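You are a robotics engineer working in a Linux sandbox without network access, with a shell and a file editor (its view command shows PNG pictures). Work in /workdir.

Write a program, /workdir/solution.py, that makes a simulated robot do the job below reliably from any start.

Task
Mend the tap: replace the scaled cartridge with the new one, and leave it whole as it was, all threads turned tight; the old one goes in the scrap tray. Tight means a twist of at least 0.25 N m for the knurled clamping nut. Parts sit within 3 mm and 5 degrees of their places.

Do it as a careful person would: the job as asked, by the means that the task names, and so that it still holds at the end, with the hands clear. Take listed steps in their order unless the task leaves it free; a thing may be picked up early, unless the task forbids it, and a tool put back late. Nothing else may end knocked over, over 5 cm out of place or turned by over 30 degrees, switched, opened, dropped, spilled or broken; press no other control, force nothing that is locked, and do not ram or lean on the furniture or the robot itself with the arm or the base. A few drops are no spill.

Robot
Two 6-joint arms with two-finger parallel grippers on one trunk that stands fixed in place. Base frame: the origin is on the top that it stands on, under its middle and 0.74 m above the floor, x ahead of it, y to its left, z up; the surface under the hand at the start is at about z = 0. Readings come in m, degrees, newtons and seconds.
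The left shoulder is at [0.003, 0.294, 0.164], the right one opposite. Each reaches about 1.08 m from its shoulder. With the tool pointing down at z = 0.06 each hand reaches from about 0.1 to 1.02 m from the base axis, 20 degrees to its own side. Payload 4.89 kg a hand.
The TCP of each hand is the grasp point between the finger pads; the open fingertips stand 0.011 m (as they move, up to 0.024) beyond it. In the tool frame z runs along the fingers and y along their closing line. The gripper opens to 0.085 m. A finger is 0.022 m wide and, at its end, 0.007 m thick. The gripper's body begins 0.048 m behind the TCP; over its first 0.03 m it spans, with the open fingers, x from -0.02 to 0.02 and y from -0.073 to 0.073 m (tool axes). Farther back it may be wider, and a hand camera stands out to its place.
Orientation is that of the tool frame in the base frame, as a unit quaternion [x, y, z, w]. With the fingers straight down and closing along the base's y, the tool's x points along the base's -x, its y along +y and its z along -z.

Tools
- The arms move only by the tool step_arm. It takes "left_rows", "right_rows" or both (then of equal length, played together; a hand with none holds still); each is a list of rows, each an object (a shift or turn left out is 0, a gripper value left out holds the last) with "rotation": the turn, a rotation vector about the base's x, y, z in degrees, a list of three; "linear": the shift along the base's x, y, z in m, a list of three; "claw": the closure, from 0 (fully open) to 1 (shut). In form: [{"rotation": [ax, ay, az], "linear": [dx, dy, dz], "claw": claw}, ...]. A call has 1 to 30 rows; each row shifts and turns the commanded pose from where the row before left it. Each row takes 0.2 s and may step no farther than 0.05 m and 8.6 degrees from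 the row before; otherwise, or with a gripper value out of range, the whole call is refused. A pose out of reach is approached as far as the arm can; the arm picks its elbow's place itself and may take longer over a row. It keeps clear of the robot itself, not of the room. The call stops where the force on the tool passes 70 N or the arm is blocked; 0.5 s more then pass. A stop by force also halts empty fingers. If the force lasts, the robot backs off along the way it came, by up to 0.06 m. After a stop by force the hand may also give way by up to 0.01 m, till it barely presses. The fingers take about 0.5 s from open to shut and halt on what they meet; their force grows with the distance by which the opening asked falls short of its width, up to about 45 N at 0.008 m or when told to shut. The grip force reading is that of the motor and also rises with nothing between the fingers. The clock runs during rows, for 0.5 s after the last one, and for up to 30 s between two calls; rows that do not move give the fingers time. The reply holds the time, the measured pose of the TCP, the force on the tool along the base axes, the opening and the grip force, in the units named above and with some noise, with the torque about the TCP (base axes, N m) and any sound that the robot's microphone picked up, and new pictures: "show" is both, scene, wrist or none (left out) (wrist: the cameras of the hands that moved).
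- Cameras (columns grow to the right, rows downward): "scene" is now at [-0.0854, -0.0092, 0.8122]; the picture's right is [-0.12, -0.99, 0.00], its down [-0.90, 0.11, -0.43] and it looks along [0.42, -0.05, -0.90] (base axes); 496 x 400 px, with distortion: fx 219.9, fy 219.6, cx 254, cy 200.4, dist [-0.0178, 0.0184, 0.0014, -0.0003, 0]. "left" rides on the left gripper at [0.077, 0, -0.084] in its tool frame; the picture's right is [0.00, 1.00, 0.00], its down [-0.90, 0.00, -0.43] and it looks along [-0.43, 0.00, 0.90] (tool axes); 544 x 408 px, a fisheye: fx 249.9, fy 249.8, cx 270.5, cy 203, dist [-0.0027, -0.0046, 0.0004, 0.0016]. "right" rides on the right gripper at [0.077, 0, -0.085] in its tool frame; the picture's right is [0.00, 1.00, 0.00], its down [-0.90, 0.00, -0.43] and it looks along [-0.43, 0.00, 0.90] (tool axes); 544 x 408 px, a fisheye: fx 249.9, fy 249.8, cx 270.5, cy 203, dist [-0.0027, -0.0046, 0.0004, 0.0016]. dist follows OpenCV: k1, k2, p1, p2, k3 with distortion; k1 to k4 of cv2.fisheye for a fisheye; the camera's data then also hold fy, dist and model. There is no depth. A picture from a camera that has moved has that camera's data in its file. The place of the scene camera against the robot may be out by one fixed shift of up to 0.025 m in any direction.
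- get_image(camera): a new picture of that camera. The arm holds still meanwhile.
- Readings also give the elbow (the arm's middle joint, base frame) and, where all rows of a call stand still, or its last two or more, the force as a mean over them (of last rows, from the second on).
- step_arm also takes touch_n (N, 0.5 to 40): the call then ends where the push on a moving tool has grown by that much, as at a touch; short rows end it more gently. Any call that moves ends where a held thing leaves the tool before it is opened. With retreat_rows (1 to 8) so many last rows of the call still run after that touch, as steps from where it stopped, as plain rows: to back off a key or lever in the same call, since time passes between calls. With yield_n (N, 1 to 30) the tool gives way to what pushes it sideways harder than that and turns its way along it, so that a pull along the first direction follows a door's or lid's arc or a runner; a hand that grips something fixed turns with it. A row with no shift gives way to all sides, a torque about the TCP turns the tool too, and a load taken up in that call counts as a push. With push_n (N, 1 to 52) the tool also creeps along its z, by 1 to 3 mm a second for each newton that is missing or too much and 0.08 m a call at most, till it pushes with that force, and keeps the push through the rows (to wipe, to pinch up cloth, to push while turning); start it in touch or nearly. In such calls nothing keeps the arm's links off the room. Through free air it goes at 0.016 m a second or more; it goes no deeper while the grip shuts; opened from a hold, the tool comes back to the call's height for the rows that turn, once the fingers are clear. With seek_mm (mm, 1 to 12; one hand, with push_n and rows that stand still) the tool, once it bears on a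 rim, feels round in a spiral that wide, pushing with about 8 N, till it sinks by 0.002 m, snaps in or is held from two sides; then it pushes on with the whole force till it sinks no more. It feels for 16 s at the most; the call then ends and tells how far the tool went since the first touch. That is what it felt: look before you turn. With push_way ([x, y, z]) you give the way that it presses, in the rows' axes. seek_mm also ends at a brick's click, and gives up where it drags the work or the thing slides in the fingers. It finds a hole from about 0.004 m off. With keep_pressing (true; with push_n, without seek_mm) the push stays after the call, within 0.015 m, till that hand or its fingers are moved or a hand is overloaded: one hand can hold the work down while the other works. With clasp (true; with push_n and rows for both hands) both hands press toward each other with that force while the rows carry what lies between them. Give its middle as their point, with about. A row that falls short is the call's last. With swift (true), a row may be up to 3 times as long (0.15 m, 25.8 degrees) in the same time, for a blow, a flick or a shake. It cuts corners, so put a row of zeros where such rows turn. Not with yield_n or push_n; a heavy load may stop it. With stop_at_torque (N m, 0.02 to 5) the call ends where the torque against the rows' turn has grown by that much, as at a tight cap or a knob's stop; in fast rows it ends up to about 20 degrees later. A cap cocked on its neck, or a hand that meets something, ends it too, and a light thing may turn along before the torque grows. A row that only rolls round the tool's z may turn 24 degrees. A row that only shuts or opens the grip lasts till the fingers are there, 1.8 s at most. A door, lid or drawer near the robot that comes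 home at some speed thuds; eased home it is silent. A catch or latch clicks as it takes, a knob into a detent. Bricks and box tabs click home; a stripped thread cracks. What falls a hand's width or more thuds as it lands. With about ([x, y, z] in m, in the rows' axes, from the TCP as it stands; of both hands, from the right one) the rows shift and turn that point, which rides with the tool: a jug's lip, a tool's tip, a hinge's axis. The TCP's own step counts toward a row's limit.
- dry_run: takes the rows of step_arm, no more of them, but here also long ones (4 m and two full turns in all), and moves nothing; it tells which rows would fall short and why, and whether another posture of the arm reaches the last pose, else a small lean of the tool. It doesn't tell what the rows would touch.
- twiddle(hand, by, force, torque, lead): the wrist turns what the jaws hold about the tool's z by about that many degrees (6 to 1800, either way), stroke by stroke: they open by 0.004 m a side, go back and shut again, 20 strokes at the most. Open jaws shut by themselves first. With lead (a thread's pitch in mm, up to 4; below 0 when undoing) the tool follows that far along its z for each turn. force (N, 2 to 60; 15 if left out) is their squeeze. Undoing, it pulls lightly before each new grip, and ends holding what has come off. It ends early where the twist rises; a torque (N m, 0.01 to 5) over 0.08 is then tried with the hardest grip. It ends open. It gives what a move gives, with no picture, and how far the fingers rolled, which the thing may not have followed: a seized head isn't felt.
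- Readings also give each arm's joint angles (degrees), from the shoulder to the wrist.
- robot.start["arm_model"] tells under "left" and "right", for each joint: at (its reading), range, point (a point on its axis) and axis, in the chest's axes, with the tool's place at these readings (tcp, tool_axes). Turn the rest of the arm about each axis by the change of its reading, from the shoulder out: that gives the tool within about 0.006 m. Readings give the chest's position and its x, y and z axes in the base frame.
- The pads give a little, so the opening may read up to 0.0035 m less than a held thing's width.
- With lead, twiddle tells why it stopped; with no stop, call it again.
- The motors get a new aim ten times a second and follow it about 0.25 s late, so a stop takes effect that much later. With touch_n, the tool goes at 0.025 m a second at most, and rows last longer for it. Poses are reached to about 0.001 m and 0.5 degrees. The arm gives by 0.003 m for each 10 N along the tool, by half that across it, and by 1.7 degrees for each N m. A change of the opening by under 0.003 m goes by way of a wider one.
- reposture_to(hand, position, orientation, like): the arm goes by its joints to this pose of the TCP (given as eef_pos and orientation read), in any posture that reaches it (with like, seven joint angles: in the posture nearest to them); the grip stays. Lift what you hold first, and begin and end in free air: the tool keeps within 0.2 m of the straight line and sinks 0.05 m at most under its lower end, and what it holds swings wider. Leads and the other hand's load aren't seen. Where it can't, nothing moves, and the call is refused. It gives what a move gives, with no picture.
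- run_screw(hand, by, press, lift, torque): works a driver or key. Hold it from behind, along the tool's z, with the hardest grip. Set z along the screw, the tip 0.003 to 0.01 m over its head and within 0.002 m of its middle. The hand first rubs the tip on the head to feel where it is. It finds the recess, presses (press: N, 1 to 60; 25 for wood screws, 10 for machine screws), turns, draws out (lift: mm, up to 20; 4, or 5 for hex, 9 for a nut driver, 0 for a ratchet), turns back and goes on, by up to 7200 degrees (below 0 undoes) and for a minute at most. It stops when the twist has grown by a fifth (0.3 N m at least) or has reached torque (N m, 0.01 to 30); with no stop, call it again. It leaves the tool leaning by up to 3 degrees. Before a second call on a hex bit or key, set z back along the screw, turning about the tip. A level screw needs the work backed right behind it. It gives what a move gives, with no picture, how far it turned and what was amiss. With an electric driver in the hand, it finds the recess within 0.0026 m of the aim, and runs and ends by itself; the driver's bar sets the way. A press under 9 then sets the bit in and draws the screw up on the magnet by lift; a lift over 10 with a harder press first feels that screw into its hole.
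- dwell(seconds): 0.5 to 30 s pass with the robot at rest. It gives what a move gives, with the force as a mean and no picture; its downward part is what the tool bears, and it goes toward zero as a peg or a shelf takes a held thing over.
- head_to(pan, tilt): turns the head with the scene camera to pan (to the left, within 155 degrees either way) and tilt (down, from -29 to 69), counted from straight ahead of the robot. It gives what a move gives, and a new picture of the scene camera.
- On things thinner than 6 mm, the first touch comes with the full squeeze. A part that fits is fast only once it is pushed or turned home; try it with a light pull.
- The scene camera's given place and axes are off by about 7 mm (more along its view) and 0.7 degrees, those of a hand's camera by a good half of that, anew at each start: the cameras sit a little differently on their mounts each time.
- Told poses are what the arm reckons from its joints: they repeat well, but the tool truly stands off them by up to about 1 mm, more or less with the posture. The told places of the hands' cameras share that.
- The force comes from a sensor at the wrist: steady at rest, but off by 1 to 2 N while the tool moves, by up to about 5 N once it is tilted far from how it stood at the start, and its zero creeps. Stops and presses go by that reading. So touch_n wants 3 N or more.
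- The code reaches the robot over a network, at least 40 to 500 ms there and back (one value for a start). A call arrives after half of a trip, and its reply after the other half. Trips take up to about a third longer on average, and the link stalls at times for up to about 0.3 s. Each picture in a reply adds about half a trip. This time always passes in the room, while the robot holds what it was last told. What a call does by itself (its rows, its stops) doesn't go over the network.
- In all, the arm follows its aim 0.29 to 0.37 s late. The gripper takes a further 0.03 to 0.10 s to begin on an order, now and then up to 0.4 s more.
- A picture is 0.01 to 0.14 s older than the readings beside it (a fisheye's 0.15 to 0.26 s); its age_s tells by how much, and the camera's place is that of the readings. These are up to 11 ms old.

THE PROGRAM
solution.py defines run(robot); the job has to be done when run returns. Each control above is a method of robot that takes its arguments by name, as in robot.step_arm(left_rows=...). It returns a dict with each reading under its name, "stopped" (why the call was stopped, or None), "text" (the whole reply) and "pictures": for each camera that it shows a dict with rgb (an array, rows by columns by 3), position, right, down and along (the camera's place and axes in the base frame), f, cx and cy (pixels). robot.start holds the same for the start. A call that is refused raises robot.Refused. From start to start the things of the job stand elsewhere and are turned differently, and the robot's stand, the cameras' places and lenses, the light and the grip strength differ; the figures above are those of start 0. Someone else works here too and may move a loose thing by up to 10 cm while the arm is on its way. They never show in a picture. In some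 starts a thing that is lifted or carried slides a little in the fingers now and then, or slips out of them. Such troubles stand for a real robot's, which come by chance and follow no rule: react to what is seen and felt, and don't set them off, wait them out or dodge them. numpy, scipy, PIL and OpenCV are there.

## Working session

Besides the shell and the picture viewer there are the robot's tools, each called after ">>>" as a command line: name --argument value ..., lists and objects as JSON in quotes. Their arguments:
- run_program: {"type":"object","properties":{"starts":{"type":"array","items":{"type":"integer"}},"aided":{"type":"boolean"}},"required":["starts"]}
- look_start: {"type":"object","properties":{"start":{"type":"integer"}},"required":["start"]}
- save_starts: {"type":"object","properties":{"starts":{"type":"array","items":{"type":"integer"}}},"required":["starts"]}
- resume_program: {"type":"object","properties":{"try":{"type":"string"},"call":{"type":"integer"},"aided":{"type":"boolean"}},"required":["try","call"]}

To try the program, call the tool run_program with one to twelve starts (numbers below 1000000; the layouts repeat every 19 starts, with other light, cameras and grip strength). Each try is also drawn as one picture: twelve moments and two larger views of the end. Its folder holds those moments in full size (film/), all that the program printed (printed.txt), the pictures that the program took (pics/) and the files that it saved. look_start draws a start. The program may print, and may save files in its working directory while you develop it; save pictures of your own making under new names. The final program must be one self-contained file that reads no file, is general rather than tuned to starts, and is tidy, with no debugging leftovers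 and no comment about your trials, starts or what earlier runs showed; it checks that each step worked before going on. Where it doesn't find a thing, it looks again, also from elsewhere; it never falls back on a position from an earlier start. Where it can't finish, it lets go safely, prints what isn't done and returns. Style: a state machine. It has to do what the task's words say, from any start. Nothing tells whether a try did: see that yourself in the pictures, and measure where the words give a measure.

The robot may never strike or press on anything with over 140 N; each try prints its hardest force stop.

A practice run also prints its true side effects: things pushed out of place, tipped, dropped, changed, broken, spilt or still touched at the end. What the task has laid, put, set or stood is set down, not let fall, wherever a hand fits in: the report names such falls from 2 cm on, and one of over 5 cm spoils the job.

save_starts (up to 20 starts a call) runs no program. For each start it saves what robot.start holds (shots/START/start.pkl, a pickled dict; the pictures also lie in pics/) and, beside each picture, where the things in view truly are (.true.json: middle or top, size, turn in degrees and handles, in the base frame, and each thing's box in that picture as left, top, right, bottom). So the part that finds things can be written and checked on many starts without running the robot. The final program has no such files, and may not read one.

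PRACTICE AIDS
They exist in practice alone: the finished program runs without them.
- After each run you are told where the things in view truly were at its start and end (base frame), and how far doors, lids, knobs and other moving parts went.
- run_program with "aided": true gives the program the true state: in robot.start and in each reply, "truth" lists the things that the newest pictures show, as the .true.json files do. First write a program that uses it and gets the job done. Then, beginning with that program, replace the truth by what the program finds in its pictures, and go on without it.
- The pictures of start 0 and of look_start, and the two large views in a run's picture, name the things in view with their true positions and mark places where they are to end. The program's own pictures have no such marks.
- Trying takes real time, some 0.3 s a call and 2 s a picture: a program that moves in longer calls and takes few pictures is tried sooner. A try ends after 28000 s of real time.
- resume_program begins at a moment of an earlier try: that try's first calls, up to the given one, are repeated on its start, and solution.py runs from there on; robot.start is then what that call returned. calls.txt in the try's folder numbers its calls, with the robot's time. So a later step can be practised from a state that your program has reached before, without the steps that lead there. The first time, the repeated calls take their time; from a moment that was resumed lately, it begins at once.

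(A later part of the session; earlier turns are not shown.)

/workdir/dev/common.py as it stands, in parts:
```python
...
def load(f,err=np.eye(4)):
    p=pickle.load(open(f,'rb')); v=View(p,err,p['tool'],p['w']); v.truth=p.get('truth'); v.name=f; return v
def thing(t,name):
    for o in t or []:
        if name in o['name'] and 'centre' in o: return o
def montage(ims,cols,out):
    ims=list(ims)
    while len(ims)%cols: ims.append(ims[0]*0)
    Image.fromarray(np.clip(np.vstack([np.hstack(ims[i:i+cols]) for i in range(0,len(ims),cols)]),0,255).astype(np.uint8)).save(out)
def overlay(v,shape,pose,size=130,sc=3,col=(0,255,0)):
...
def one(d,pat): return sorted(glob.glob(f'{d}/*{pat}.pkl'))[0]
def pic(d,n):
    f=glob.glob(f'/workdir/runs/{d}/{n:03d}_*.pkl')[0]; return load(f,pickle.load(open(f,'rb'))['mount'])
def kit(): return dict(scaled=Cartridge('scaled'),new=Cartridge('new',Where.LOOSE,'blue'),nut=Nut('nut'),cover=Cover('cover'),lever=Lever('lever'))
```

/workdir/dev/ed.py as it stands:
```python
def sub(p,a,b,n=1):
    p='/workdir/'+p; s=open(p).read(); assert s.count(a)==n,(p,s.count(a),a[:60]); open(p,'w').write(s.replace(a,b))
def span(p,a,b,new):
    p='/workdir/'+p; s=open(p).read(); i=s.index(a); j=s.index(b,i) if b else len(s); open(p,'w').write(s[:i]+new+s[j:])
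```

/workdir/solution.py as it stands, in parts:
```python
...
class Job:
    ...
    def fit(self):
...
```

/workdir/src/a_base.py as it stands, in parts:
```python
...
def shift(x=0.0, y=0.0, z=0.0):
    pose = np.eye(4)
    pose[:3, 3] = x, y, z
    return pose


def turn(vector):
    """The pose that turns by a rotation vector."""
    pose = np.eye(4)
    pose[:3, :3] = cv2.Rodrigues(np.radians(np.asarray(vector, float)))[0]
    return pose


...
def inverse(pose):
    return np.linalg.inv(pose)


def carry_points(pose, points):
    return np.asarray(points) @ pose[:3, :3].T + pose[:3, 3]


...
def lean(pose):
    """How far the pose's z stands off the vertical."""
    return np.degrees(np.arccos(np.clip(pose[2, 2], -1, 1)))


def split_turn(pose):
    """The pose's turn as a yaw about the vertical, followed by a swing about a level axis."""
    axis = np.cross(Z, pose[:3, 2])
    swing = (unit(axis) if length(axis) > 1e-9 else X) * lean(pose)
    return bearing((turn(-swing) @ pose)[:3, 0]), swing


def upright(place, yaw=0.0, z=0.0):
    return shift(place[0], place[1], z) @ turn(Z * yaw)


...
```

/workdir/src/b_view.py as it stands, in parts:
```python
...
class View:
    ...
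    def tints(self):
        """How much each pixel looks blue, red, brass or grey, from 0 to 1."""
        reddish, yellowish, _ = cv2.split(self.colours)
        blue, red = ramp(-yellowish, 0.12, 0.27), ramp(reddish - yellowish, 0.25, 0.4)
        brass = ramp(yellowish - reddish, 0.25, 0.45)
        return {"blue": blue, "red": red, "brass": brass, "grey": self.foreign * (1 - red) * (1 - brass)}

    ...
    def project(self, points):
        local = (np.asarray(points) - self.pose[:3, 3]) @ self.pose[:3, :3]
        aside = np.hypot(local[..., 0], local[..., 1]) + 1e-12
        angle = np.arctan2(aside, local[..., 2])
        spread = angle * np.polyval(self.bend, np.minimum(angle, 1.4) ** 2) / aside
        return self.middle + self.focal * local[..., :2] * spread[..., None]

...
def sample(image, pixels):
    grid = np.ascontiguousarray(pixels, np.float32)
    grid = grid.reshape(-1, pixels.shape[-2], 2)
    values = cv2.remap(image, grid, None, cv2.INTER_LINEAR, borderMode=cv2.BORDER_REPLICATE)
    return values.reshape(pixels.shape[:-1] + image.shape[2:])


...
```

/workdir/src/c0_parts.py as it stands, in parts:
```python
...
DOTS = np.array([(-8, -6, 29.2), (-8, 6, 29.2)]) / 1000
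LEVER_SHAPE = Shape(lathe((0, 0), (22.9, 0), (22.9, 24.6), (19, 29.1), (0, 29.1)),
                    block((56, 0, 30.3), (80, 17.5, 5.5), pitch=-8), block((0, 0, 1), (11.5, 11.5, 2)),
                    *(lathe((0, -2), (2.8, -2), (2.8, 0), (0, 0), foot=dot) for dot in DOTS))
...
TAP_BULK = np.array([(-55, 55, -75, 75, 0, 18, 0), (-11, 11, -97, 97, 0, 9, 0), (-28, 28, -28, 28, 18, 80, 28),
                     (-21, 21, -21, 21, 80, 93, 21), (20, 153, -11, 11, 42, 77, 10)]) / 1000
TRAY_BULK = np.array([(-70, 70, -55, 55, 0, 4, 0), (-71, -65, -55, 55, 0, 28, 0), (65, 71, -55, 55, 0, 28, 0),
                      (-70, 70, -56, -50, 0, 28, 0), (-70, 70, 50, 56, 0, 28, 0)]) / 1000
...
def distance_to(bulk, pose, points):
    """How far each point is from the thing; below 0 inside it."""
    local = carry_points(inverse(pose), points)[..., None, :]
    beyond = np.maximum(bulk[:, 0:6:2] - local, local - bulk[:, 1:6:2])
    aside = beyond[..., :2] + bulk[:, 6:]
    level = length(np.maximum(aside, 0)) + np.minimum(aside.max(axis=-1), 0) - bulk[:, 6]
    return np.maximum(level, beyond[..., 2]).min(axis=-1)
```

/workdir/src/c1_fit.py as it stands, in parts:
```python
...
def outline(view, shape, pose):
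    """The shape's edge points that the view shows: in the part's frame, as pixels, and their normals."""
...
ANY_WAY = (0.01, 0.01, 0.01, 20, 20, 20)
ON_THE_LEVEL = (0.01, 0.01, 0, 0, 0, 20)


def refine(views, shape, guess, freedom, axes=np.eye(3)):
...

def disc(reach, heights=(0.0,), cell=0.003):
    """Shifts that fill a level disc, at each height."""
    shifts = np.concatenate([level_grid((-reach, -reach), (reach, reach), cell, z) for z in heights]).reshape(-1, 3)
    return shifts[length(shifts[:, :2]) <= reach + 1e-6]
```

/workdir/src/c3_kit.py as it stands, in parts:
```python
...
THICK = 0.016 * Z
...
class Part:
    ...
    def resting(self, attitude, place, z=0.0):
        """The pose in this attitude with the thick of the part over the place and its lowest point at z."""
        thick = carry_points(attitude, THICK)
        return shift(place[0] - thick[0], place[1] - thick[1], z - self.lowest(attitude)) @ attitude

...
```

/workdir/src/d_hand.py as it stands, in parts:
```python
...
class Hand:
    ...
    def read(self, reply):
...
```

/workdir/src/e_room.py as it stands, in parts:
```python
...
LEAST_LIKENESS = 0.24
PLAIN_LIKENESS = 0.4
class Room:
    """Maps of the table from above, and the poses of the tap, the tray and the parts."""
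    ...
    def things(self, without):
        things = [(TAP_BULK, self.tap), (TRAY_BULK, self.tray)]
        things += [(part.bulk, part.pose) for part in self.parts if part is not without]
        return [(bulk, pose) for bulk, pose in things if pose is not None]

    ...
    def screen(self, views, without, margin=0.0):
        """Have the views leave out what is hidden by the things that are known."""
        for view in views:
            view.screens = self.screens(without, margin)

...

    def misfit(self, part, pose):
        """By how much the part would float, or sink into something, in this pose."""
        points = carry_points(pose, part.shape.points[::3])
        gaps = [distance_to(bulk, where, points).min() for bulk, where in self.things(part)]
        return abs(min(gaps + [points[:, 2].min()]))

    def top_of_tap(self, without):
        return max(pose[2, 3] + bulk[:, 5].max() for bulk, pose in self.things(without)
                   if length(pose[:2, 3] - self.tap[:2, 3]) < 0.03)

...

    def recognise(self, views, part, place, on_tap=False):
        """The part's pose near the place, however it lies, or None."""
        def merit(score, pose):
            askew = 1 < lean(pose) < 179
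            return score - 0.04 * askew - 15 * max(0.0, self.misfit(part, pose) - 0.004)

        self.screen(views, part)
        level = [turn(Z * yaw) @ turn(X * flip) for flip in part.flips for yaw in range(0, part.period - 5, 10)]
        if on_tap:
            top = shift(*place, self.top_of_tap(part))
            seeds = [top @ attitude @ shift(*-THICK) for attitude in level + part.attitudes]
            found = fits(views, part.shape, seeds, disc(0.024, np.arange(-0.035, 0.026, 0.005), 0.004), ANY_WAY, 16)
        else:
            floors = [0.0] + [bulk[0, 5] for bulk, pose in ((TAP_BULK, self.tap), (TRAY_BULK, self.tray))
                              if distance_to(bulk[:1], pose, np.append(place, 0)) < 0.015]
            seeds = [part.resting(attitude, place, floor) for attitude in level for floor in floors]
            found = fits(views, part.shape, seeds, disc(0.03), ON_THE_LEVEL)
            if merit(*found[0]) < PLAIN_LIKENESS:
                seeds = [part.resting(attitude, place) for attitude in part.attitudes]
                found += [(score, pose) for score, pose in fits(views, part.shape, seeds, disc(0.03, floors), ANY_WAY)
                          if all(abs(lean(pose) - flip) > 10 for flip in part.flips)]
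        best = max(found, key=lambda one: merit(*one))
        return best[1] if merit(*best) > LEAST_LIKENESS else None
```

```bash
cd /workdir && for f in dev/trace.py dev/common.py dev/ed.py dev/t17.py dev/t11.py dev/e11.py dev/mont.py dev/t8.py; do echo "=== $f"; cat $f; done
```

```text
=== dev/trace.py


import pickle, contextlib, traceback, time, sys
np.set_printoptions(suppress=True, precision=1, linewidth=200)
_V=[]; _LOG=None; _N=[0]; _STATE=['']; _JOB=[None]
def log(*a): print(*a,file=_LOG,flush=True)
def mm(P): return None if P is None else f"{(P[:3,3]*1000).round(1)} y{split_turn(P)[0]:.1f} l{lean(P):.1f}"
def hs(h):
    t=[l for l in h.text.split('\n') if l.startswith('t:')][0][3:]
    ex=[l[:17] if l.startswith('stopped in') else l[:70] for l in h.text.split('\n') if not l.startswith(('left','right_','right j','chest','head','t:','truth'))]
    return f"t{t} p{(h.pose[:3,3]*1000).round(1)} r{h.wrist(h.pose)[1]:.0f} s{slant(h.pose):.0f} f{h.force} mz{h.moment[2]} w{h.opening*1000:.1f} {' '.join(ex)}"
def _look(self):
    self.rest(); d=self.robot.get_image(camera=self.side); p=d['pictures'][self.side]; _N[0]+=1
    pickle.dump(dict(p,tool=self.pose,w=self.opening,truth=d.get('truth'),mount=self.mount_error),open(f'{_N[0]:03d}_{_STATE[0]}.pkl','wb'))
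    v=View(p,self.mount_error,self.pose,self.opening); v.truth=d.get('truth'); v.n=_N[0]; _V[:]=[v]; return v
Hand.look=_look
def _wrap(cls,name,show):
    f=getattr(cls,name)
    def g(self,*a,**k):
        r=f(self,*a,**k); log('   ',name,show(self,r,a,k)); return r
    g.__name__=name; setattr(cls,name,g)
for _n in ('feel','bear','seek','close_on','twist','settle'): _wrap(Hand,_n,lambda s,r,a,k:f"{r} {hs(s)}")
_wrap(Job,'nut_is_free',lambda s,r,a,k:f"{r} {hs(s.hand)}")
_wrap(Job,'lower',lambda s,r,a,k:f"{r} proud {s.proud()*1000:.1f} at {mm(inverse(s.room.tap)@s.hand.pose@s.pilot.held)}")
_wrap(Job,'carry',lambda s,r,a,k:f"{mm(r)} {hs(s.hand)}")
_wrap(Pilot,'check_hold',lambda s,r,a,k:f"{r} pic{_N[0]} {(s.held[:3,3]*1000).round(1)} {_F[-2:]} {_inhand(s)}")
_wrap(Pilot,'note_hold',lambda s,r,a,k:f"pic{_N[0]} {s.first_likeness:.2f} {s.first_offset[:3,3]*1000} {_inhand(s)}")
def _inhand(s):
    t=_true(_V,s.load)
    return t and f'true {carry_points(inverse(s.hand.pose),t[0])*1000} tilt {t[2]}'
_lg=Pilot.let_go
def _let(s): log('    let_go',hs(s.hand)); _lg(s)
Pilot.let_go=_let
_wrap(Pilot,'take_up',lambda s,r,a,k:f"{(s.held[:3,3]*1000).round(1)}")
_wrap(Room,'find_tray',lambda s,r,a,k:f"{r} {mm(s.tray)}")
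_wrap(Room,'blots',lambda s,r,a,k:f"{[tuple(int(x*1000) for x in p) for p in r[:5]]}")
def _true(views,part):
    for v in views:
        for o in getattr(v,'truth',None) or []:
            if part.name in o['name'] and 'centre' in o: return o['centre'],o['yaw'],o['tilt']
_wrap(Room,'recognise',lambda s,r,a,k:f"pics{[v.n for v in a[0]]} {mm(r)} {_F[-2:]} true {_true(a[0],a[1])}")
_F=[]; _fits=fits
def fits(*a,**k):
    r=_fits(*a,**k); _F.append(f"{r[0][0]:.2f} {mm(r[0][1])}"); return r
def _state(name):
    f=getattr(Job,name)
    def g(self):
        _JOB[0]=self; _STATE[0]=name+'_'+self.part.name.split()[0]
        if name!='choose': log(name.upper(),self.part.name,hs(self.hand),f'cpu{time.process_time():.0f}')
        n=len(_F)
        try: return f(self)
        except Exception as e: log('  !!',repr(e),hs(self.hand)); raise
        finally:
            if name in('inspect','pick'): log('    seen',f'pic{_N[0]}',_F[n:])
            if name=='find_tray': log('    tap',mm(self.room.tap)); pickle.dump((self.room.open_table,self.room.bare,self.room.tap,self.room.tray,self.hand.mount_error),open('room.pk','wb'))
    g.__name__=name; setattr(Job,name,g)
for _n in 'make_room find_tap find_tray choose find look_over pick lift set_aside scrap fit press_home unscrew screw_on tighten inspect recover finish'.split(): _state(_n)
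_run=run
def run(robot):
    global _LOG
    _LOG=open('log.txt','w')
    try: _run(robot)
    except Exception: traceback.print_exc(file=_LOG); print('CRASH',traceback.format_exc()[-400:])
=== dev/common.py
import pickle,glob,os,time,sys
for _f in sorted(glob.glob('/workdir/src/*.py')): exec(compile(open(_f).read(),_f,'exec'))
from PIL import Image
np.set_printoptions(suppress=True, precision=3, linewidth=200)
def load(f,err=np.eye(4)):
    p=pickle.load(open(f,'rb')); v=View(p,err,p['tool'],p['w']); v.truth=p.get('truth'); v.name=f; return v
def thing(t,name):
    for o in t or []:
        if name in o['name'] and 'centre' in o: return o
def montage(ims,cols,out):
    ims=list(ims)
    while len(ims)%cols: ims.append(ims[0]*0)
    Image.fromarray(np.clip(np.vstack([np.hstack(ims[i:i+cols]) for i in range(0,len(ims),cols)]),0,255).astype(np.uint8)).save(out)
def overlay(v,shape,pose,size=130,sc=3,col=(0,255,0)):
    c=v.project(carry_points(pose,shape.middle)); o=np.round(c-size/2)
    M=np.array([[sc,0,-o[0]*sc],[0,sc,-o[1]*sc]],float)
    im=np.clip(cv2.warpAffine(v.rgb,M,(int(size*sc),int(size*sc)),flags=cv2.INTER_CUBIC),0,255).astype(np.uint8)
    _,px,n=outline(v,shape,pose)
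    for p in (px-o)*sc:
        x,y=np.round(p).astype(int)
        if 0<=x<len(im) and 0<=y<len(im): im[y:y+2,x:x+2]=col
    return im
def truepose(v,name):
    o=thing(v.truth,name); c=np.array(o['centre'][:2]); yaw=o['yaw']+90
    if name=='lever': c=c-0.037*np.array([np.cos(np.radians(yaw)),np.sin(np.radians(yaw))])
    return upright(c,yaw,o['foot_top_z'][0])
def one(d,pat): return sorted(glob.glob(f'{d}/*{pat}.pkl'))[0]
def pic(d,n):
    f=glob.glob(f'/workdir/runs/{d}/{n:03d}_*.pkl')[0]; return load(f,pickle.load(open(f,'rb'))['mount'])
def kit(): return dict(scaled=Cartridge('scaled'),new=Cartridge('new',Where.LOOSE,'blue'),nut=Nut('nut'),cover=Cover('cover'),lever=Lever('lever'))
=== dev/ed.py
def sub(p,a,b,n=1):
    p='/workdir/'+p; s=open(p).read(); assert s.count(a)==n,(p,s.count(a),a[:60]); open(p,'w').write(s.replace(a,b))
def span(p,a,b,new):
    p='/workdir/'+p; s=open(p).read(); i=s.index(a); j=s.index(b,i) if b else len(s); open(p,'w').write(s[:i]+new+s[j:])
=== dev/t17.py
from common import *
cal=pickle.load(open('cal.pkl','rb'))
for d in sorted(glob.glob('/workdir/runs/015_*')):
    vs=[load(f,cal[d]) for f in sorted(glob.glob(d+'/*survey.pkl')+glob.glob(d+'/*cal.pkl'))]; K=kit(); R=Room(list(K.values()))
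    R.find_tray(vs); R.chart(vs); R.tap=upright(thing(vs[-1].truth,'cover')['centre'])
    v0=vs; vs=[load(f,cal[d]) for f in sorted(glob.glob(d+'/*end.pkl'))]
    for a,b in zip(vs,v0): a.earlier=b
    if not vs: continue
    tr={n:[thing(v.truth,n) for v in vs if thing(v.truth,n)] for n in K}; tr={n:np.array(t[0]['centre']) for n,t in tr.items() if t}
    def who(p):
        n=min(tr,key=lambda n:length(tr[n][:2]-p)-.03*(n=='lever')); return n[:3] if length(tr[n][:2]-p)<.03+.03*(n=='lever') else '-'
    print(d[-7:],f'{R.far_edge:.2f} {R.right_edge:.2f}',[n for n in K if n not in tr or not 0<tr[n][2]<.08],' | '.join(' '.join(f'{who(p)}{c:.2f}' for p,c in zip(R.blots(vs,K[n])[:7],R.clearness)) for n in ('cover','nut','new')))
K=kit(); R=Room(list(K.values())); R.open_table,R.bare,R.tap,R.tray,m=pickle.load(open('/workdir/runs/018_start14/room.pk','rb'))
for n in ('scaled','nut','cover'): K[n].pose=R.tap@shift(z=K[n].seat)
vs=[pic('018_start14',n) for n in (46,47,48)]; t=time.time()
_f=fits; RES=[]
def fits(*a,**k):
    r=_f(*a,**k); RES[:]=r; return r
P=R.recognise(vs,K['lever'],R.tap[:2,3],True); print(time.time()-t)
for s,P in RES[:8]: print(round(s,2),P[:3,3]*1000,split_turn(P),round(R.misfit(K['lever'],P),4))
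montage([overlay(v,LEVER_SHAPE,RES[0][1],200,2) for v in vs],3,'/workdir/v1.png')
=== dev/t11.py
from common import *
ims=[]
for d in sorted(glob.glob('/workdir/runs/015_*')):
    vs=[load(f) for f in sorted(glob.glob(d+'/*survey.pkl'))]; L=Lever('l'); N=Cartridge('n',Where.LOOSE,'blue'); R=Room([L,N]); t0=time.time()
    ok=R.find_tray(vs); R.chart(vs); R.note_bare(vs)
    tr=lambda n:np.array([thing(v.truth,n) for v in vs if thing(v.truth,n)][0]['centre'][:2])
    print(d[-7:],ok,(R.tray[:2,3]-tr('tray')),' '.join(f"{length(p-tr('cover')):.3f}{p}" for p in R.blots(vs,L,DOT_HEIGHT)[:5]),[float(round(length(p-tr('new')),3)) for p in R.blots(vs,N)[:5]],round(time.time()-t0,1))
=== dev/e11.py
def job(robot):
    H = Hand(robot,'right'); L=Hand(robot,'left')
    n=[0]
    def pic(name):
        n[0]+=1
        return tell(H,pic=f'{n[0]:02d}_{name}')
    T=np.array(thing(robot.start,'cover')['centre'][:2])
    rng=np.random.default_rng(int(abs(H.pose[0,3])*1e4))
    L.move(at_height(L.aim,0.5), hand_down([0.45,0.5],0,0.58))
    r=robot.dry_run(**H.rows([hand_down([0.4,-0.3],0,0.1)])); print({k:v for k,v in r.items()})
    r=robot.dry_run(**H.rows([hand_down([0.2,-0.3],0,0.2),hand_down([0.2,-0.3],0,0.02)])); print(r)
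    def survey(name):
        for p,yaw,z in (([0.33,-0.38],0,0.36),([0.28,-0.15],0,0.33),([0.28,0.1],0,0.33),([0.26,-0.02],150,0.34),([0.3,-0.25],150,0.34)):
            H.move(hand_down(p,yaw,z),opening=0.085); d=pic(name); seen.update({k:thing(d,k) for k in ('lever','cover','nut','scaled','new') if thing(d,k)})
    seen={}
    survey('survey')
    for dx,dy,yaw,z in [(0,0,0,0.27),(0,0,-90,0.18),(0,0,0,0.18),(0,0,90,0.18),(0,0,180,0.18),(0.03,0.05,150,0.26)]:
        H.move(hand_down(T+[dx,dy],yaw,z)); pic('cal')
    H.move(shift(T[0]+0.03,T[1],0.2)@turn(Y*25)@FINGERS_DOWN); pic('cal')
    G={'lever':(shift(0.037,0,0.03)@FINGERS_DOWN,0.0195,0.1105),'cover':(shift(z=0.021)@FINGERS_DOWN,0.0566,0.0802),'nut':(shift(z=0.0225)@FINGERS_DOWN,0.0488,0.082),
       'scaled':(shift(z=0.075)@FINGERS_DOWN,0.0101,0.058),'new':(shift(z=0.075)@FINGERS_DOWN,0.0101,0.058)}
    def take(name,P):
        g=P@G[name][0]
        H.move(at_height(g,0.2),shift(z=0.05)@g,opening=G[name][1]+0.018); H.settle(shift(z=0.05)@g)
        H.move(shift(z=-0.05)@H.aim,step=0.015); ok=H.close_on(G[name][1]); say(H,'grip '+name)
    def views(c,name):
        c=np.array(c[:2]); c=H.foot+unit(c-H.foot)*max(0.31,length(c-H.foot)); z=0.19
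        if c[0]>0.35 and c[1]>-0.35: z=0.31
        if length(c)<0.19: c=unit(c)*0.19
        H.move(at_height(H.aim,max(z,H.aim[2,3])))
        H.move(hand_down(c,H.middle_yaw(c)-120,H.aim[2,3]),opening=0.085)
        for a in (-120,0,120):
            H.move(hand_down(c,H.middle_yaw(c)+a,z),opening=0.085); pic(name)
        H.move(hand_down(T,0,z))
    def drop(name,spot):
        mode=rng.integers(4)
        if mode==0: p=T+rng.normal(0,0.012,2); z=0.135
        elif mode==1: p=T+[rng.uniform(-0.02,0.08),-rng.uniform(0.06,0.12)]; z=0.13
        else: p=np.array(spot); z=0.1
        g=upright(p,rng.uniform(-40,120),z)@G[name][0]
        H.move(at_height(H.aim,0.14+G[name][0][2,3]),step=0.01)
        if mode==3: g=shift(z=0.05)@g@turn(X*65)
        H.move(at_height(g,max(g[2,3],H.aim[2,3])),g,step=0.03)
        H.play([H.aim]*6,[0.085]*6)
        H.move(at_height(H.aim,0.3),hand_down(p,60,0.33)); o=thing(pic('after_'+name),name)
        print(name,mode,o)
        if o and o['centre'][2]>-0.01: views(o['centre'],'fell_'+name)
        if o and length(o['centre'][:2]-T)<0.06 and o['centre'][2]>0.06: raise Setback('on tap '+name)
    try:
        take('lever',upright(T,0,0.1105)); drop('lever',[0.45,-0.45]); views(T,'tap_cover')
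        take('cover',upright(T,0,0.0802)); drop('cover',[0.4,-0.36]); views(T,'tap_nut')
        take('nut',upright(T,-100,0.082))
        for i in range(6):
            H.twist(290,0.002); H.nudge(z=0.004)
            say(H,'try')
            if H.force[2]>-5: break
            H.nudge(z=-0.0048,rest=0); H.open_to(0.06); H.twist(-290); H.close_on(0.0488)
        drop('nut',[0.33,-0.27]); views(T,'tap_scaled')
        take('scaled',upright(T,0,0.058)); drop('scaled',[0.42,-0.52]); views(T,'tap_none')
        o=seen['new']; take('new',upright(o['centre'],110+wrap(o['yaw']-110,90))); drop('new',[0.25,0.08])
    finally:
        H.move(at_height(H.aim,0.33)); survey('end')
=== dev/mont.py
import sys,pickle,numpy as np,cv2
from PIL import Image
# usage: mont.py out cols scale [crop=x0,y0,x1,y1] [rot] files
out,cols,sc=sys.argv[1],int(sys.argv[2]),float(sys.argv[3]); a=sys.argv[4:]
crop=None;rot=False
if a[0].startswith('crop='): crop=[int(v) for v in a[0][5:].split(',')]; a=a[1:]
if a[0]=='rot': rot=True; a=a[1:]
ims=[]
for f in a:
    im=pickle.load(open(f,'rb'))['rgb'] if f.endswith('pkl') else np.array(Image.open(f).convert('RGB'))
    if crop: im=im[crop[1]:crop[3],crop[0]:crop[2]]
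    if rot: im=im[::-1,::-1]
    ims.append(cv2.resize(np.ascontiguousarray(im),None,fx=sc,fy=sc,interpolation=cv2.INTER_CUBIC if sc>1 else cv2.INTER_AREA))
while len(ims)%cols: ims.append(ims[0]*0)
Image.fromarray(np.vstack([np.hstack(ims[i:i+cols]) for i in range(0,len(ims),cols)])).save(out)
=== dev/t8.py
from common import *
cal=pickle.load(open('cal.pkl','rb'))
S={'lever':LEVER_SHAPE,'cover':COVER_SHAPE,'nut':NUT_SHAPE,'new':CARTRIDGE_SHAPE,'scaled':CARTRIDGE_SHAPE}
ROUND=[turn(Z*a)@turn(Y*t) for t in (0,20,40,65,90,115,140,160,180) for a in np.linspace(0,360,1+int(21*np.sin(np.radians(t))),endpoint=False)]
LEV=[turn(Z*a)@turn(Y*p)@turn(X*r) for a in range(0,360,10) for r in (0,30,-30,90,-90,150,-150,180) for p in (-14,0,14)]
def rested(shape,R,place,z):
    m=carry_points(R,shape.middle); return shift(place[0]-m[0],place[1]-m[1],z-carry_points(R,shape.points)[:,2].min())@R
rng=np.random.default_rng(0); out={}
ds=sorted(glob.glob('/workdir/runs/015_*'))[int(sys.argv[1])::2]
for d in ds:
    T=np.array(thing(load(one(d,'cal')).truth,'cover')['centre'][:2])
    for n in S:
        fs=sorted(glob.glob(f'{d}/*fell_{n}.pkl'))
        if len(fs)<3: continue
        vs=[load(f,cal[d]) for f in fs]; o=[thing(v.truth,n) for v in vs if thing(v.truth,n)][0]; c=np.array(o['centre']); t0=time.time()
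        Rs=LEV if n=='lever' else ROUND
        if c[2]>0.08: seeds=[rested(S[n],R,T,0.09) for R in Rs]; sh=disc(0.021,np.arange(-0.03,0.04,0.006))
        else:
            p=c[:2]+rng.normal(0,0.008,2); seeds=[rested(S[n],R,p,0) for R in Rs]; sh=disc(0.027,(0,0.018) if length(p-T)<0.12 else (0,))
        best=search(vs,S[n],seeds,sh,10); t1=time.time()
        r=[refine(vs,S[n],P,ANY_WAY) for P in best]; l=[likeness(vs,S[n],P) for P in r]; k=np.argsort(l)[::-1]; P=r[k[0]]
        alt=[i for i in k if length(r[i][:3,2]-P[:3,2])>0.4 or length(r[i][:3,3]-P[:3,3])>0.01]
        print(f"{d[-7:]} {n:6} true {o['tilt']:3} got {lean(P):5.1f} err {((carry_points(P,S[n].middle)-c)*1000).round(0)} rank {k[0]} like {l[k[0]]:.2f} alt {l[alt[0]] if alt else 0:.2f}/{lean(r[alt[0]]) if alt else 0:.0f} t {t1-t0:.0f}+{time.time()-t1:.0f}")
```

```bash
cd /workdir/dev && cat > t18.py <<'E'
import common
from common import *
K=kit(); R=Room(list(K.values())); R.open_table,R.bare,R.tap,R.tray,m=pickle.load(open('/workdir/runs/018_start14/room.pk','rb'))
for n in ('scaled','nut','cover'): K[n].pose=R.tap@shift(z=K[n].seat)
vs=[pic('018_start14',n) for n in (46,47,48)]; t=time.time()
print(R.tap[:3,3],[thing(v.truth,'lever') for v in vs])
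_f=fits; RES=[]
def fits(*a,**k):
    r=_f(*a,**k); RES[:]=r; return r
common.fits=fits
P=R.recognise(vs,K['lever'],R.tap[:2,3],True); print(time.time()-t)
for s,P in RES[:12]: print(round(s,2),P[:3,3]*1000,split_turn(P),round(R.misfit(K['lever'],P),4))
montage([overlay(v,LEVER_SHAPE,RES[0][1],250,2) for v in vs],3,'/workdir/v1.png')
E
python3 t18.py
```

```text
[ 0.285 -0.     0.   ] [{'name': 'spare tap lever', 'centre': [0.325, 0.0, 0.109], 'size': [0.046, 0.12, 0.04], 'yaw': -91.0, 'tilt': 50, 'foot_top_z': [0.05, 0.168]}, {'name': 'spare tap lever', 'centre': [0.325, 0.0, 0.109], 'size': [0.046, 0.12, 0.04], 'yaw': -91.0, 'tilt': 50, 'foot_top_z': [0.05, 0.168]}, {'name': 'spare tap lever', 'centre': [0.325, 0.0, 0.109], 'size': [0.046, 0.12, 0.04], 'yaw': -91.0, 'tilt': 50, 'foot_top_z': [0.05, 0.168]}]
19.760826349258423
0.29 [285.94   -3.752 107.777] (np.float64(29.33643681033455), array([-149.   ,  -26.623,    0.   ])) 0.0133
0.28 [286.521   1.458 122.404] (np.float64(-3.340366987603215), array([ 1.261, 52.697, -0.   ])) 0.0074
0.21 [289.129  -8.974 110.852] (np.float64(11.27310759127927), array([-92.14 ,  15.334,   0.   ])) 0.0137
0.2 [287.132  -1.297 121.042] (np.float64(-38.43251275731141), array([138.997, -26.262,   0.   ])) 0.0139
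0.2 [287.127  -3.035 101.197] (np.float64(-23.889696891429992), array([-142.634,   43.73 ,    0.   ])) 0.0145
0.19 [295.135  -7.835 101.55 ] (np.float64(15.109021822210867), array([-82.976,  29.985,   0.   ])) 0.0151
0.19 [275.019 -15.827  77.394] (np.float64(6.419686434111792), array([-11.619,  15.541,   0.   ])) 0.0145
0.18 [285.633  -6.62  110.943] (np.float64(8.071387622794639), array([-141.405,   -1.322,    0.   ])) 0.0157
0.18 [295.329  -7.991 105.98 ] (np.float64(20.21600761489617), array([-85.345,  29.135,   0.   ])) 0.014
0.17 [285.383 -15.427 120.729] (np.float64(51.67013674465132), array([-135.988,  -61.394,    0.   ])) 0.0136
0.16 [294.663  -5.219 128.744] (np.float64(64.78676782433186), array([-128.418,  -54.033,    0.   ])) 0.0139
0.16 [287.843  -5.785  99.867] (np.float64(-7.545884380548429), array([-96.164,  29.121,   0.   ])) 0.017
```

View /workdir/v1.png

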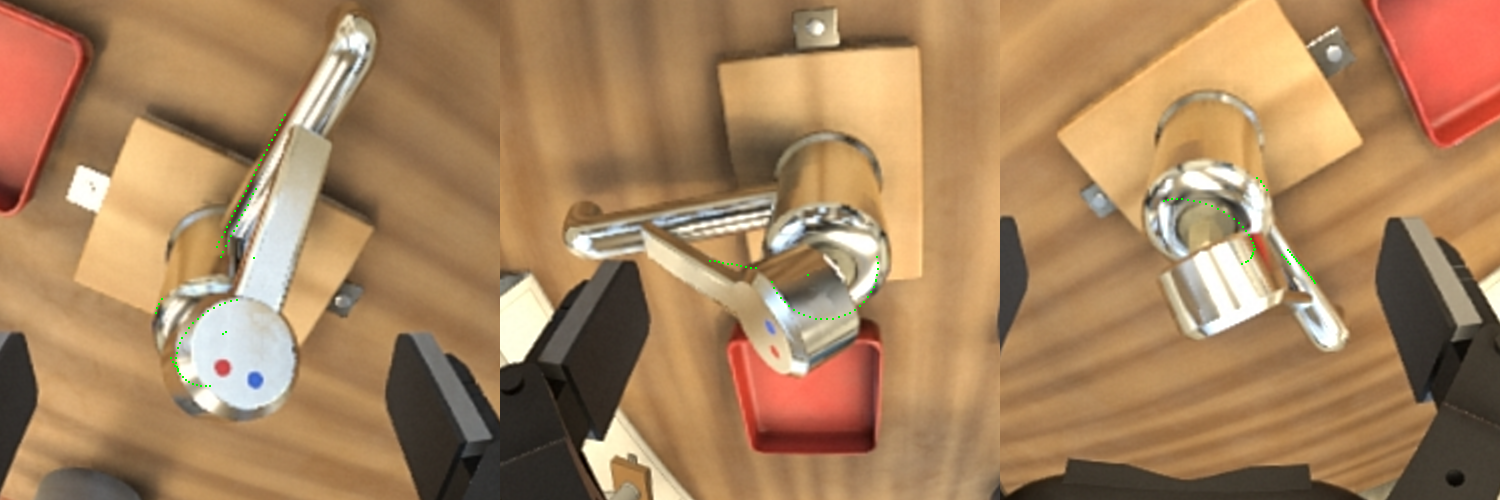

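```bash
cd /workdir/dev && cat >> t18.py <<'E'
L=K['lever']
for s,P in RES[:12]:
    pts=carry_points(P,L.shape.points[::3]); g=np.min([distance_to(b,w,pts) for b,w in R.things(L)]+[pts[:,2]],axis=0)
    d=[[sample(v.tints[t],v.project(carry_points(P,DOTS)))[i] for i,t in enumerate(('blue','red'))] for v in vs]
    print(round(s,2),np.percentile(g,[0,5,10,20])*1000,np.round(np.ravel(d),1),[len(outline(v,L.shape,P)[0]) for v in vs])
montage([overlay(v,LEVER_SHAPE,RES[1][1],250,2) for v in vs],3,'/workdir/v1.png')
E
python3 t18.py | tail -12
```

```text
0.29 [-13.324 -11.615 -10.57  -10.   ] [0. 0. 0. 0. 0. 0.] [80, 42, 57]
0.28 [-7.428 -1.197 -1.197  4.59 ] [0.1 0.  0.2 0.  0.  0. ] [234, 233, 139]
0.21 [-13.679  -8.606  -6.881  -1.815] [0. 0. 0. 0. 0. 0.] [195, 162, 181]
0.2 [-13.923 -10.477  -9.556  -7.073] [0. 0. 0. 0. 0. 0.] [138, 160, 91]
0.2 [-14.457 -12.007 -11.625 -10.423] [0. 0. 0. 0. 0. 0.] [104, 51, 83]
0.19 [-15.084  -8.757  -6.537  -6.312] [0. 0. 0. 0. 0. 0.] [144, 105, 95]
0.19 [-14.549 -13.651 -12.61   -7.487] [0.  0.7 0.  0.  0.  0. ] [114, 135, 116]
0.18 [-15.711 -11.473 -10.852 -10.152] [0. 0. 0. 0. 0. 0.] [122, 100, 99]
0.18 [-13.997  -8.158  -5.557  -2.558] [0. 0. 0. 0. 0. 0.] [152, 116, 98]
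0.17 [-13.595 -11.695  -9.344  -7.891] [0. 0. 0. 0. 0. 0.] [152, 130, 134]
0.16 [-13.901  -8.293  -4.56   -0.263] [0. 0. 0. 0. 0. 0.] [177, 141, 167]
0.16 [-17.048 -11.64  -11.64   -9.641] [0. 0. 0. 0. 0. 0.] [144, 96, 125]
```

View /workdir/v1.png

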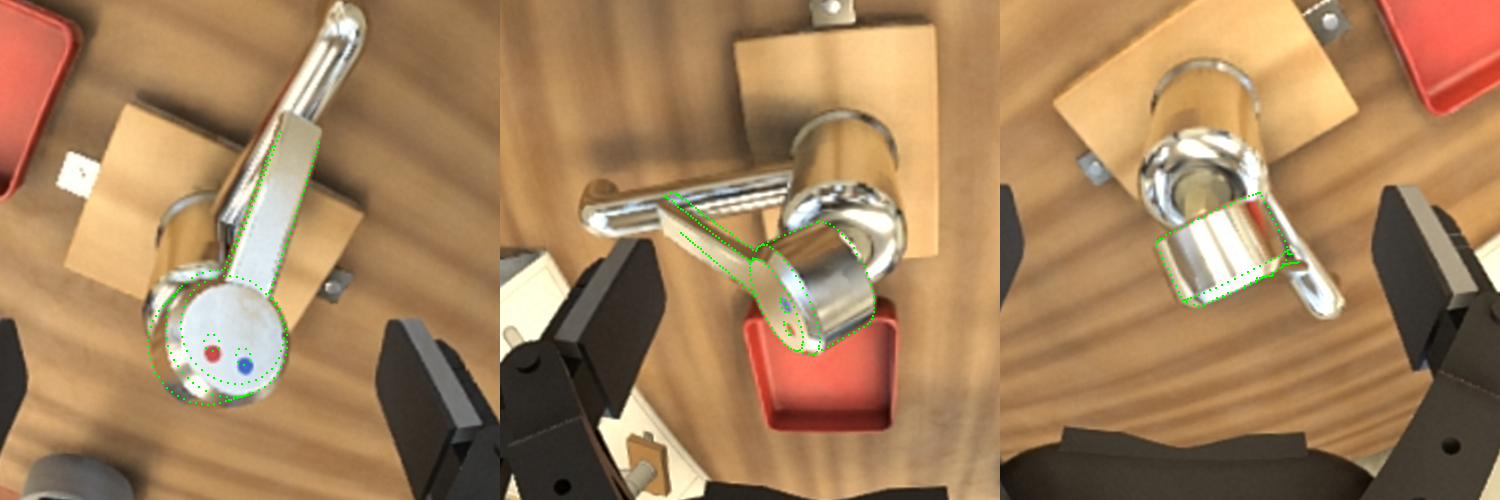

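```bash
cd /workdir && python3 - <<'E'
exec(open('dev/ed.py').read())
span('src/e_room.py','    def misfit(','    def top_of_tap','''    def misfit(self, part, pose):
        """By how much the part would float, or a good piece of it sink into something, in this pose."""
        points = carry_points(pose, part.shape.points[::3])
        gaps = np.min([distance_to(bulk, where, points) for bulk, where in self.things(part)], axis=0)
        return max(min(gaps.min(), points[:, 2].min()), -np.percentile(gaps, 6), -points[:, 2].min())

''')
span('src/e_room.py','    def recognise(',None,'''    def recognise(self, views, part, place, on_tap=False):
        """The part's pose near the place, however it lies, or None."""
        def askew(pose):
            return 1 < lean(pose) < 179

        def merit(fit):
            return fit[0] - 0.04 * askew(fit[1]) - 15 * max(0.0, self.misfit(part, fit[1]) - 0.003)

        self.screen(views, part)
        level = [turn(Z * yaw) @ turn(X * flip) for flip in part.flips for yaw in range(0, part.period - 5, 10)]
        if on_tap:
            top, shifts = shift(*place, self.top_of_tap(part)), disc(0.024, np.arange(-0.035, 0.026, 0.005), 0.004)
            level, tilted = ([top @ attitude @ shift(*-THICK) for attitude in some] for some in (level, part.attitudes))
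        else:
            floors = [0.0] + [bulk[0, 5] for bulk, pose in ((TAP_BULK, self.tap), (TRAY_BULK, self.tray))
                              if distance_to(bulk[:1], pose, np.append(place, 0)) < 0.015]
            level, tilted = ([part.resting(attitude, place) for attitude in some] for some in (level, part.attitudes))
            shifts = disc(0.03, floors)
        found = fits(views, part.shape, level, shifts, UP_AND_LEVEL if on_tap else ON_THE_LEVEL)
        if merit(max(found, key=merit)) < PLAIN_LIKENESS:
            rough = sorted(fits(views, part.shape, tilted, shifts, ANY_WAY, 12), key=merit)[-2:]
            found += [(score, pose) for score, pose in (polish(views, part.shape, pose) for _, pose in rough)
                      if on_tap or all(abs(lean(pose) - flip) > 10 for flip in part.flips)]
        best = max(found, key=merit)
        return best[1] if merit(best) > LEAST_LIKENESS else None
''')
sub('src/c1_fit.py','ON_THE_LEVEL = (0.01, 0.01, 0, 0, 0, 20)\n','ON_THE_LEVEL = (0.01, 0.01, 0, 0, 0, 20)\nUP_AND_LEVEL = (0.01, 0.01, 0.01, 0, 0, 20)\n')
sub('src/c1_fit.py','def disc(reach','''def polish(views, shape, pose):
    """The best fit among the poses close to this one."""
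    pivot = shift(*carry_points(pose, shape.middle))
    seeds = [pivot @ turn(angles) @ inverse(pivot) @ pose for angles in product((-6, 0, 6), repeat=3)]
    return fits(views, shape, seeds, disc(0.006, np.arange(-0.006, 0.0061, 0.002), 0.002), ANY_WAY, 3)[0]


def disc(reach''')
E
cd dev && cat > t18.py <<'E'
import common
from common import *
K=kit(); R=Room(list(K.values())); R.open_table,R.bare,R.tap,R.tray,m=pickle.load(open('/workdir/runs/018_start14/room.pk','rb'))
for n in ('scaled','nut','cover'): K[n].pose=R.tap@shift(z=K[n].seat)
vs=[pic('018_start14',n) for n in (46,47,48)]; t=time.time()
_f=fits
def fits(*a,**k):
    r=_f(*a,**k); s,P=r[0]; print(round(s,2),P[:3,3]*1000,split_turn(P),round(R.misfit(K['lever'],P),4),round(time.time()-t)); return r
common.fits=fits
P=R.recognise(vs,K['lever'],R.tap[:2,3],True); print(time.time()-t,P)
montage([overlay(v,LEVER_SHAPE,P,250,2) for v in vs],3,'/workdir/v1.png')
E
python3 t18.py
```

```text
0.14 [281.2     1.562  76.352] (np.float64(7.614148049523296), array([0., 0., 0.])) 0.0146 1
0.29 [285.94   -3.752 107.777] (np.float64(29.33643681033455), array([-149.   ,  -26.623,    0.   ])) 0.0116 18
0.33 [285.635  -3.075 102.584] (np.float64(0.5782420261439872), array([-155.646,    7.077,    0.   ])) 0.0124 18
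0.41 [285.895  -0.233 124.135] (np.float64(-0.8703643917220483), array([ 0.583, 49.946, -0.   ])) 0.0015 18
18.448701858520508 [[ 0.643  0.014  0.765  0.286]
 [-0.011  1.    -0.009 -0.   ]
 [-0.765 -0.003  0.643  0.124]
 [ 0.     0.     0.     1.   ]]
```

View /workdir/v1.png

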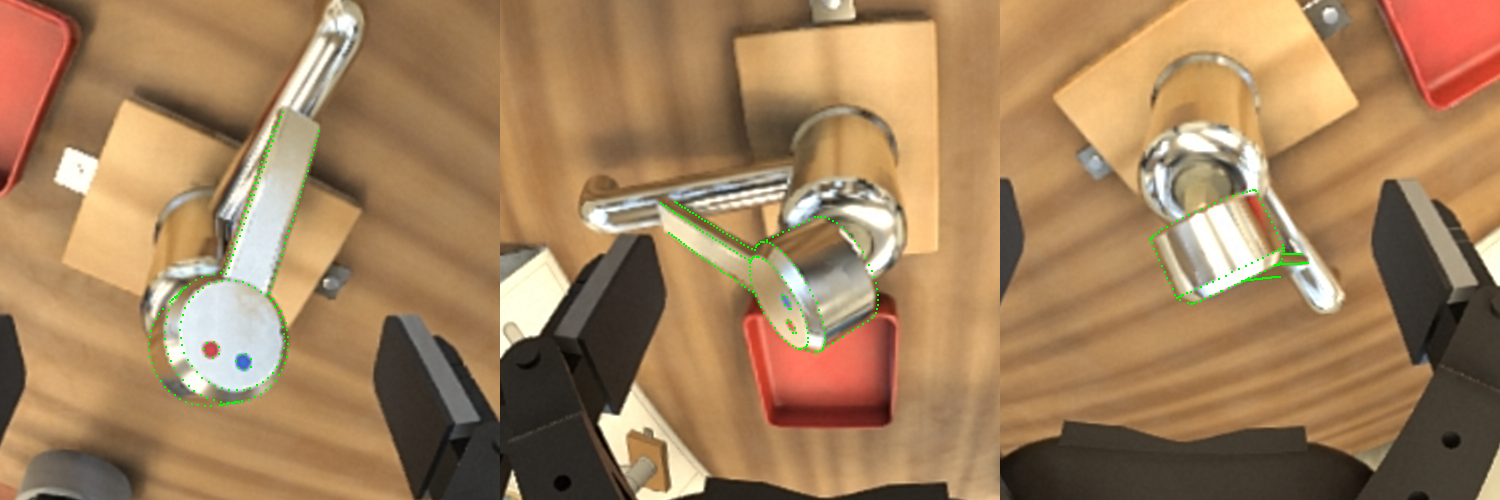

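```bash
cd /workdir/dev && sed -i '/^K=kit(); R=Room/,$d' t17.py && python3 t17.py
cat > t19.py <<'E'
import common
from common import *
cal=pickle.load(open('cal.pkl','rb'))
order=['lever','cover','nut','scaled']
_f=fits; RES=[]
def fits(*a,**k):
    r=_f(*a,**k); RES.extend(r); return r
common.fits=fits
for d in sorted(glob.glob('/workdir/runs/015_*'))[int(sys.argv[1])::2]:
    T=np.array(thing(load(one(d,'cal')).truth,'cover')['centre'][:2])
    for i,n in enumerate(order):
        fs=sorted(glob.glob(f'{d}/*tap_{(order+["none"])[i+1]}.pkl'))
        if len(fs)<3: continue
        K=kit(); R=Room(list(K.values())); R.tap=upright(T)
        for m in order[i+1:]: K[m].pose=R.tap@shift(z=K[m].seat)
        vs=[load(f,cal[d]) for f in fs]; RES.clear()
        P=R.recognise(vs,K[n],T,True)
        ms=[(s-0.04*(1<lean(p)<179)-15*max(0,R.misfit(K[n],p)-.003),p) for s,p in RES]; s,p=max(ms,key=lambda x:x[0])
        print(d[-7:],n,P is not None,round(s,2),(p[:3,3]-R.tap[:3,3])*1000,round(lean(p)),flush=True)
E
(python3 t19.py 0 > o0.txt & python3 t19.py 1 > o1.txt; wait); cat o0.txt o1.txt | sort -k2,2
```

```text
_start1 0.80 -0.70 [] cov0.38 new0.36 nut0.33 lev0.32 | cov0.18 new0.16 nut0.16 lev0.14 | new0.33 cov0.18 lev0.16 nut0.15
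start10 0.80 -0.70 [] sca0.42 lev0.34 new0.31 cov0.31 nut0.20 -0.09 | nut0.30 sca0.19 lev0.15 new0.14 cov0.14 | new0.28 sca0.19 lev0.17 nut0.15 cov0.14
start12 0.80 -0.66 [] sca0.44 lev0.39 cov0.24 | sca0.20 lev0.18 nut0.11 | sca0.20 lev0.18 cov0.11 nut0.06
start13 0.81 -0.70 ['scaled', 'nut', 'cover'] lev0.39 | lev0.18 | lev0.18
start16 0.75 -0.65 [] new0.40 sca0.35 nut0.32 lev0.27 cov0.03 | nut0.35 new0.18 sca0.16 lev0.12 | new0.34 nut0.20 sca0.16 lev0.12
start17 0.74 -0.59 ['scaled', 'nut'] cov0.37 lev0.32 | cov0.17 lev0.14 | cov0.17 lev0.14
_start2 0.80 -0.64 [] cov0.37 lev0.33 new0.24 -0.18 sca0.14 | cov0.17 nut0.16 lev0.15 new0.11 | new0.23 cov0.17 lev0.15 sca0.07
_start3 0.80 -0.70 [] sca0.44 new0.43 cov0.38 lev0.37 nut0.27 -0.18 -0.15 | nut0.34 sca0.20 new0.20 cov0.17 lev0.17 | new0.40 sca0.20 nut0.18 cov0.17 lev0.17
_start7 0.81 -0.70 ['scaled'] cov0.33 lev0.32 nut0.29 -0.16 -0.07 | nut0.35 cov0.15 lev0.15 | nut0.19 cov0.15 lev0.15
_start8 0.80 -0.70 [] sca0.43 lev0.09 new0.08 | sca0.20 new0.04 nut0.03 | sca0.20 new0.08 lev0.04 nut0.02
_start9 0.80 -0.70 ['scaled', 'nut'] cov0.31 lev0.22 lev0.19 | cov0.14 lev0.11 lev0.09 | cov0.14 lev0.11 lev0.09
_start1 cover True 0.31 [ 0.616  0.765 72.396] 0
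_start2 cover False 0.29 [ 0.723  0.898 70.815] 0
_start3 cover False 0.26 [ 0.527 -0.121 70.17 ] 1
_start5 cover False 0.2 [ 6.137  7.361 91.158] 31
_start7 cover False 0.22 [ 0.457 -0.064 70.294] 2
_start8 cover False 0.2 [ 0.17   0.071 70.199] 1
start10 cover False 0.12 [-4.989 -0.726 69.643] 40
start12 cover False 0.22 [ 1.245  0.147 70.277] 1
start16 cover False 0.24 [ 0.236  0.561 72.5  ] 2
start17 cover False 0.17 [ 0.928 -2.629 75.989] 7
_start1 lever False 0.12 [-4.297  2.605 86.836] 17
_start2 lever False 0.09 [-0.781  0.289 80.83 ] 7
_start3 lever False 0.08 [-5.188 -1.803 85.602] 19
_start5 lever False 0.09 [-2.171  2.064 99.747] 152
_start7 lever False 0.1 [ -2.581  -7.087 108.941] 162
_start8 lever False 0.13 [-5.167 -8.146 81.307] 24
_start9 lever False 0.17 [ 4.154 -6.402 96.601] 158
start10 lever False 0.13 [ 5.969 -1.377 95.936] 158
start12 lever False 0.08 [-9.271  1.187 88.966] 32
start13 lever False 0.12 [-3.948  2.562 86.855] 17
start16 lever False 0.09 [-9.16  -2.236 80.403] 26
start17 lever False 0.1 [ 3.836  0.713 79.636] 0
_start1 nut False 0.21 [-1.654  6.152 71.851] 23
_start2 nut False 0.17 [ 1.512  5.936 79.254] 0
_start3 nut False 0.2 [-3.927 -2.12  78.558] 10
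_start5 nut False 0.21 [ 1.842  4.143 79.59 ] 0
_start7 nut False 0.19 [ -4.766   0.793 106.835] 180
_start8 nut True 0.24 [ 2.4    4.511 79.23 ] 0
start10 nut False 0.16 [-3.521 -3.012 77.923] 13
start12 nut False 0.21 [-5.271 -3.053 83.321] 12
start16 nut False 0.16 [ 1.867  4.72  78.673] 0
_start1 scaled False 0.12 [ -5.434  -1.031 101.312] 145
_start2 scaled False 0.08 [  0.023  -2.347 100.776] 157
_start3 scaled False 0.06 [-3.957 -0.776 96.825] 153
_start5 scaled False 0.07 [ -0.912   4.37  100.827] 152
_start8 scaled False 0.12 [ -6.05    2.573 103.781] 152
start10 scaled False 0.06 [ -4.427   4.84  100.275] 154
start16 scaled False 0.07 [-1.481 -0.058 97.396] 151
```

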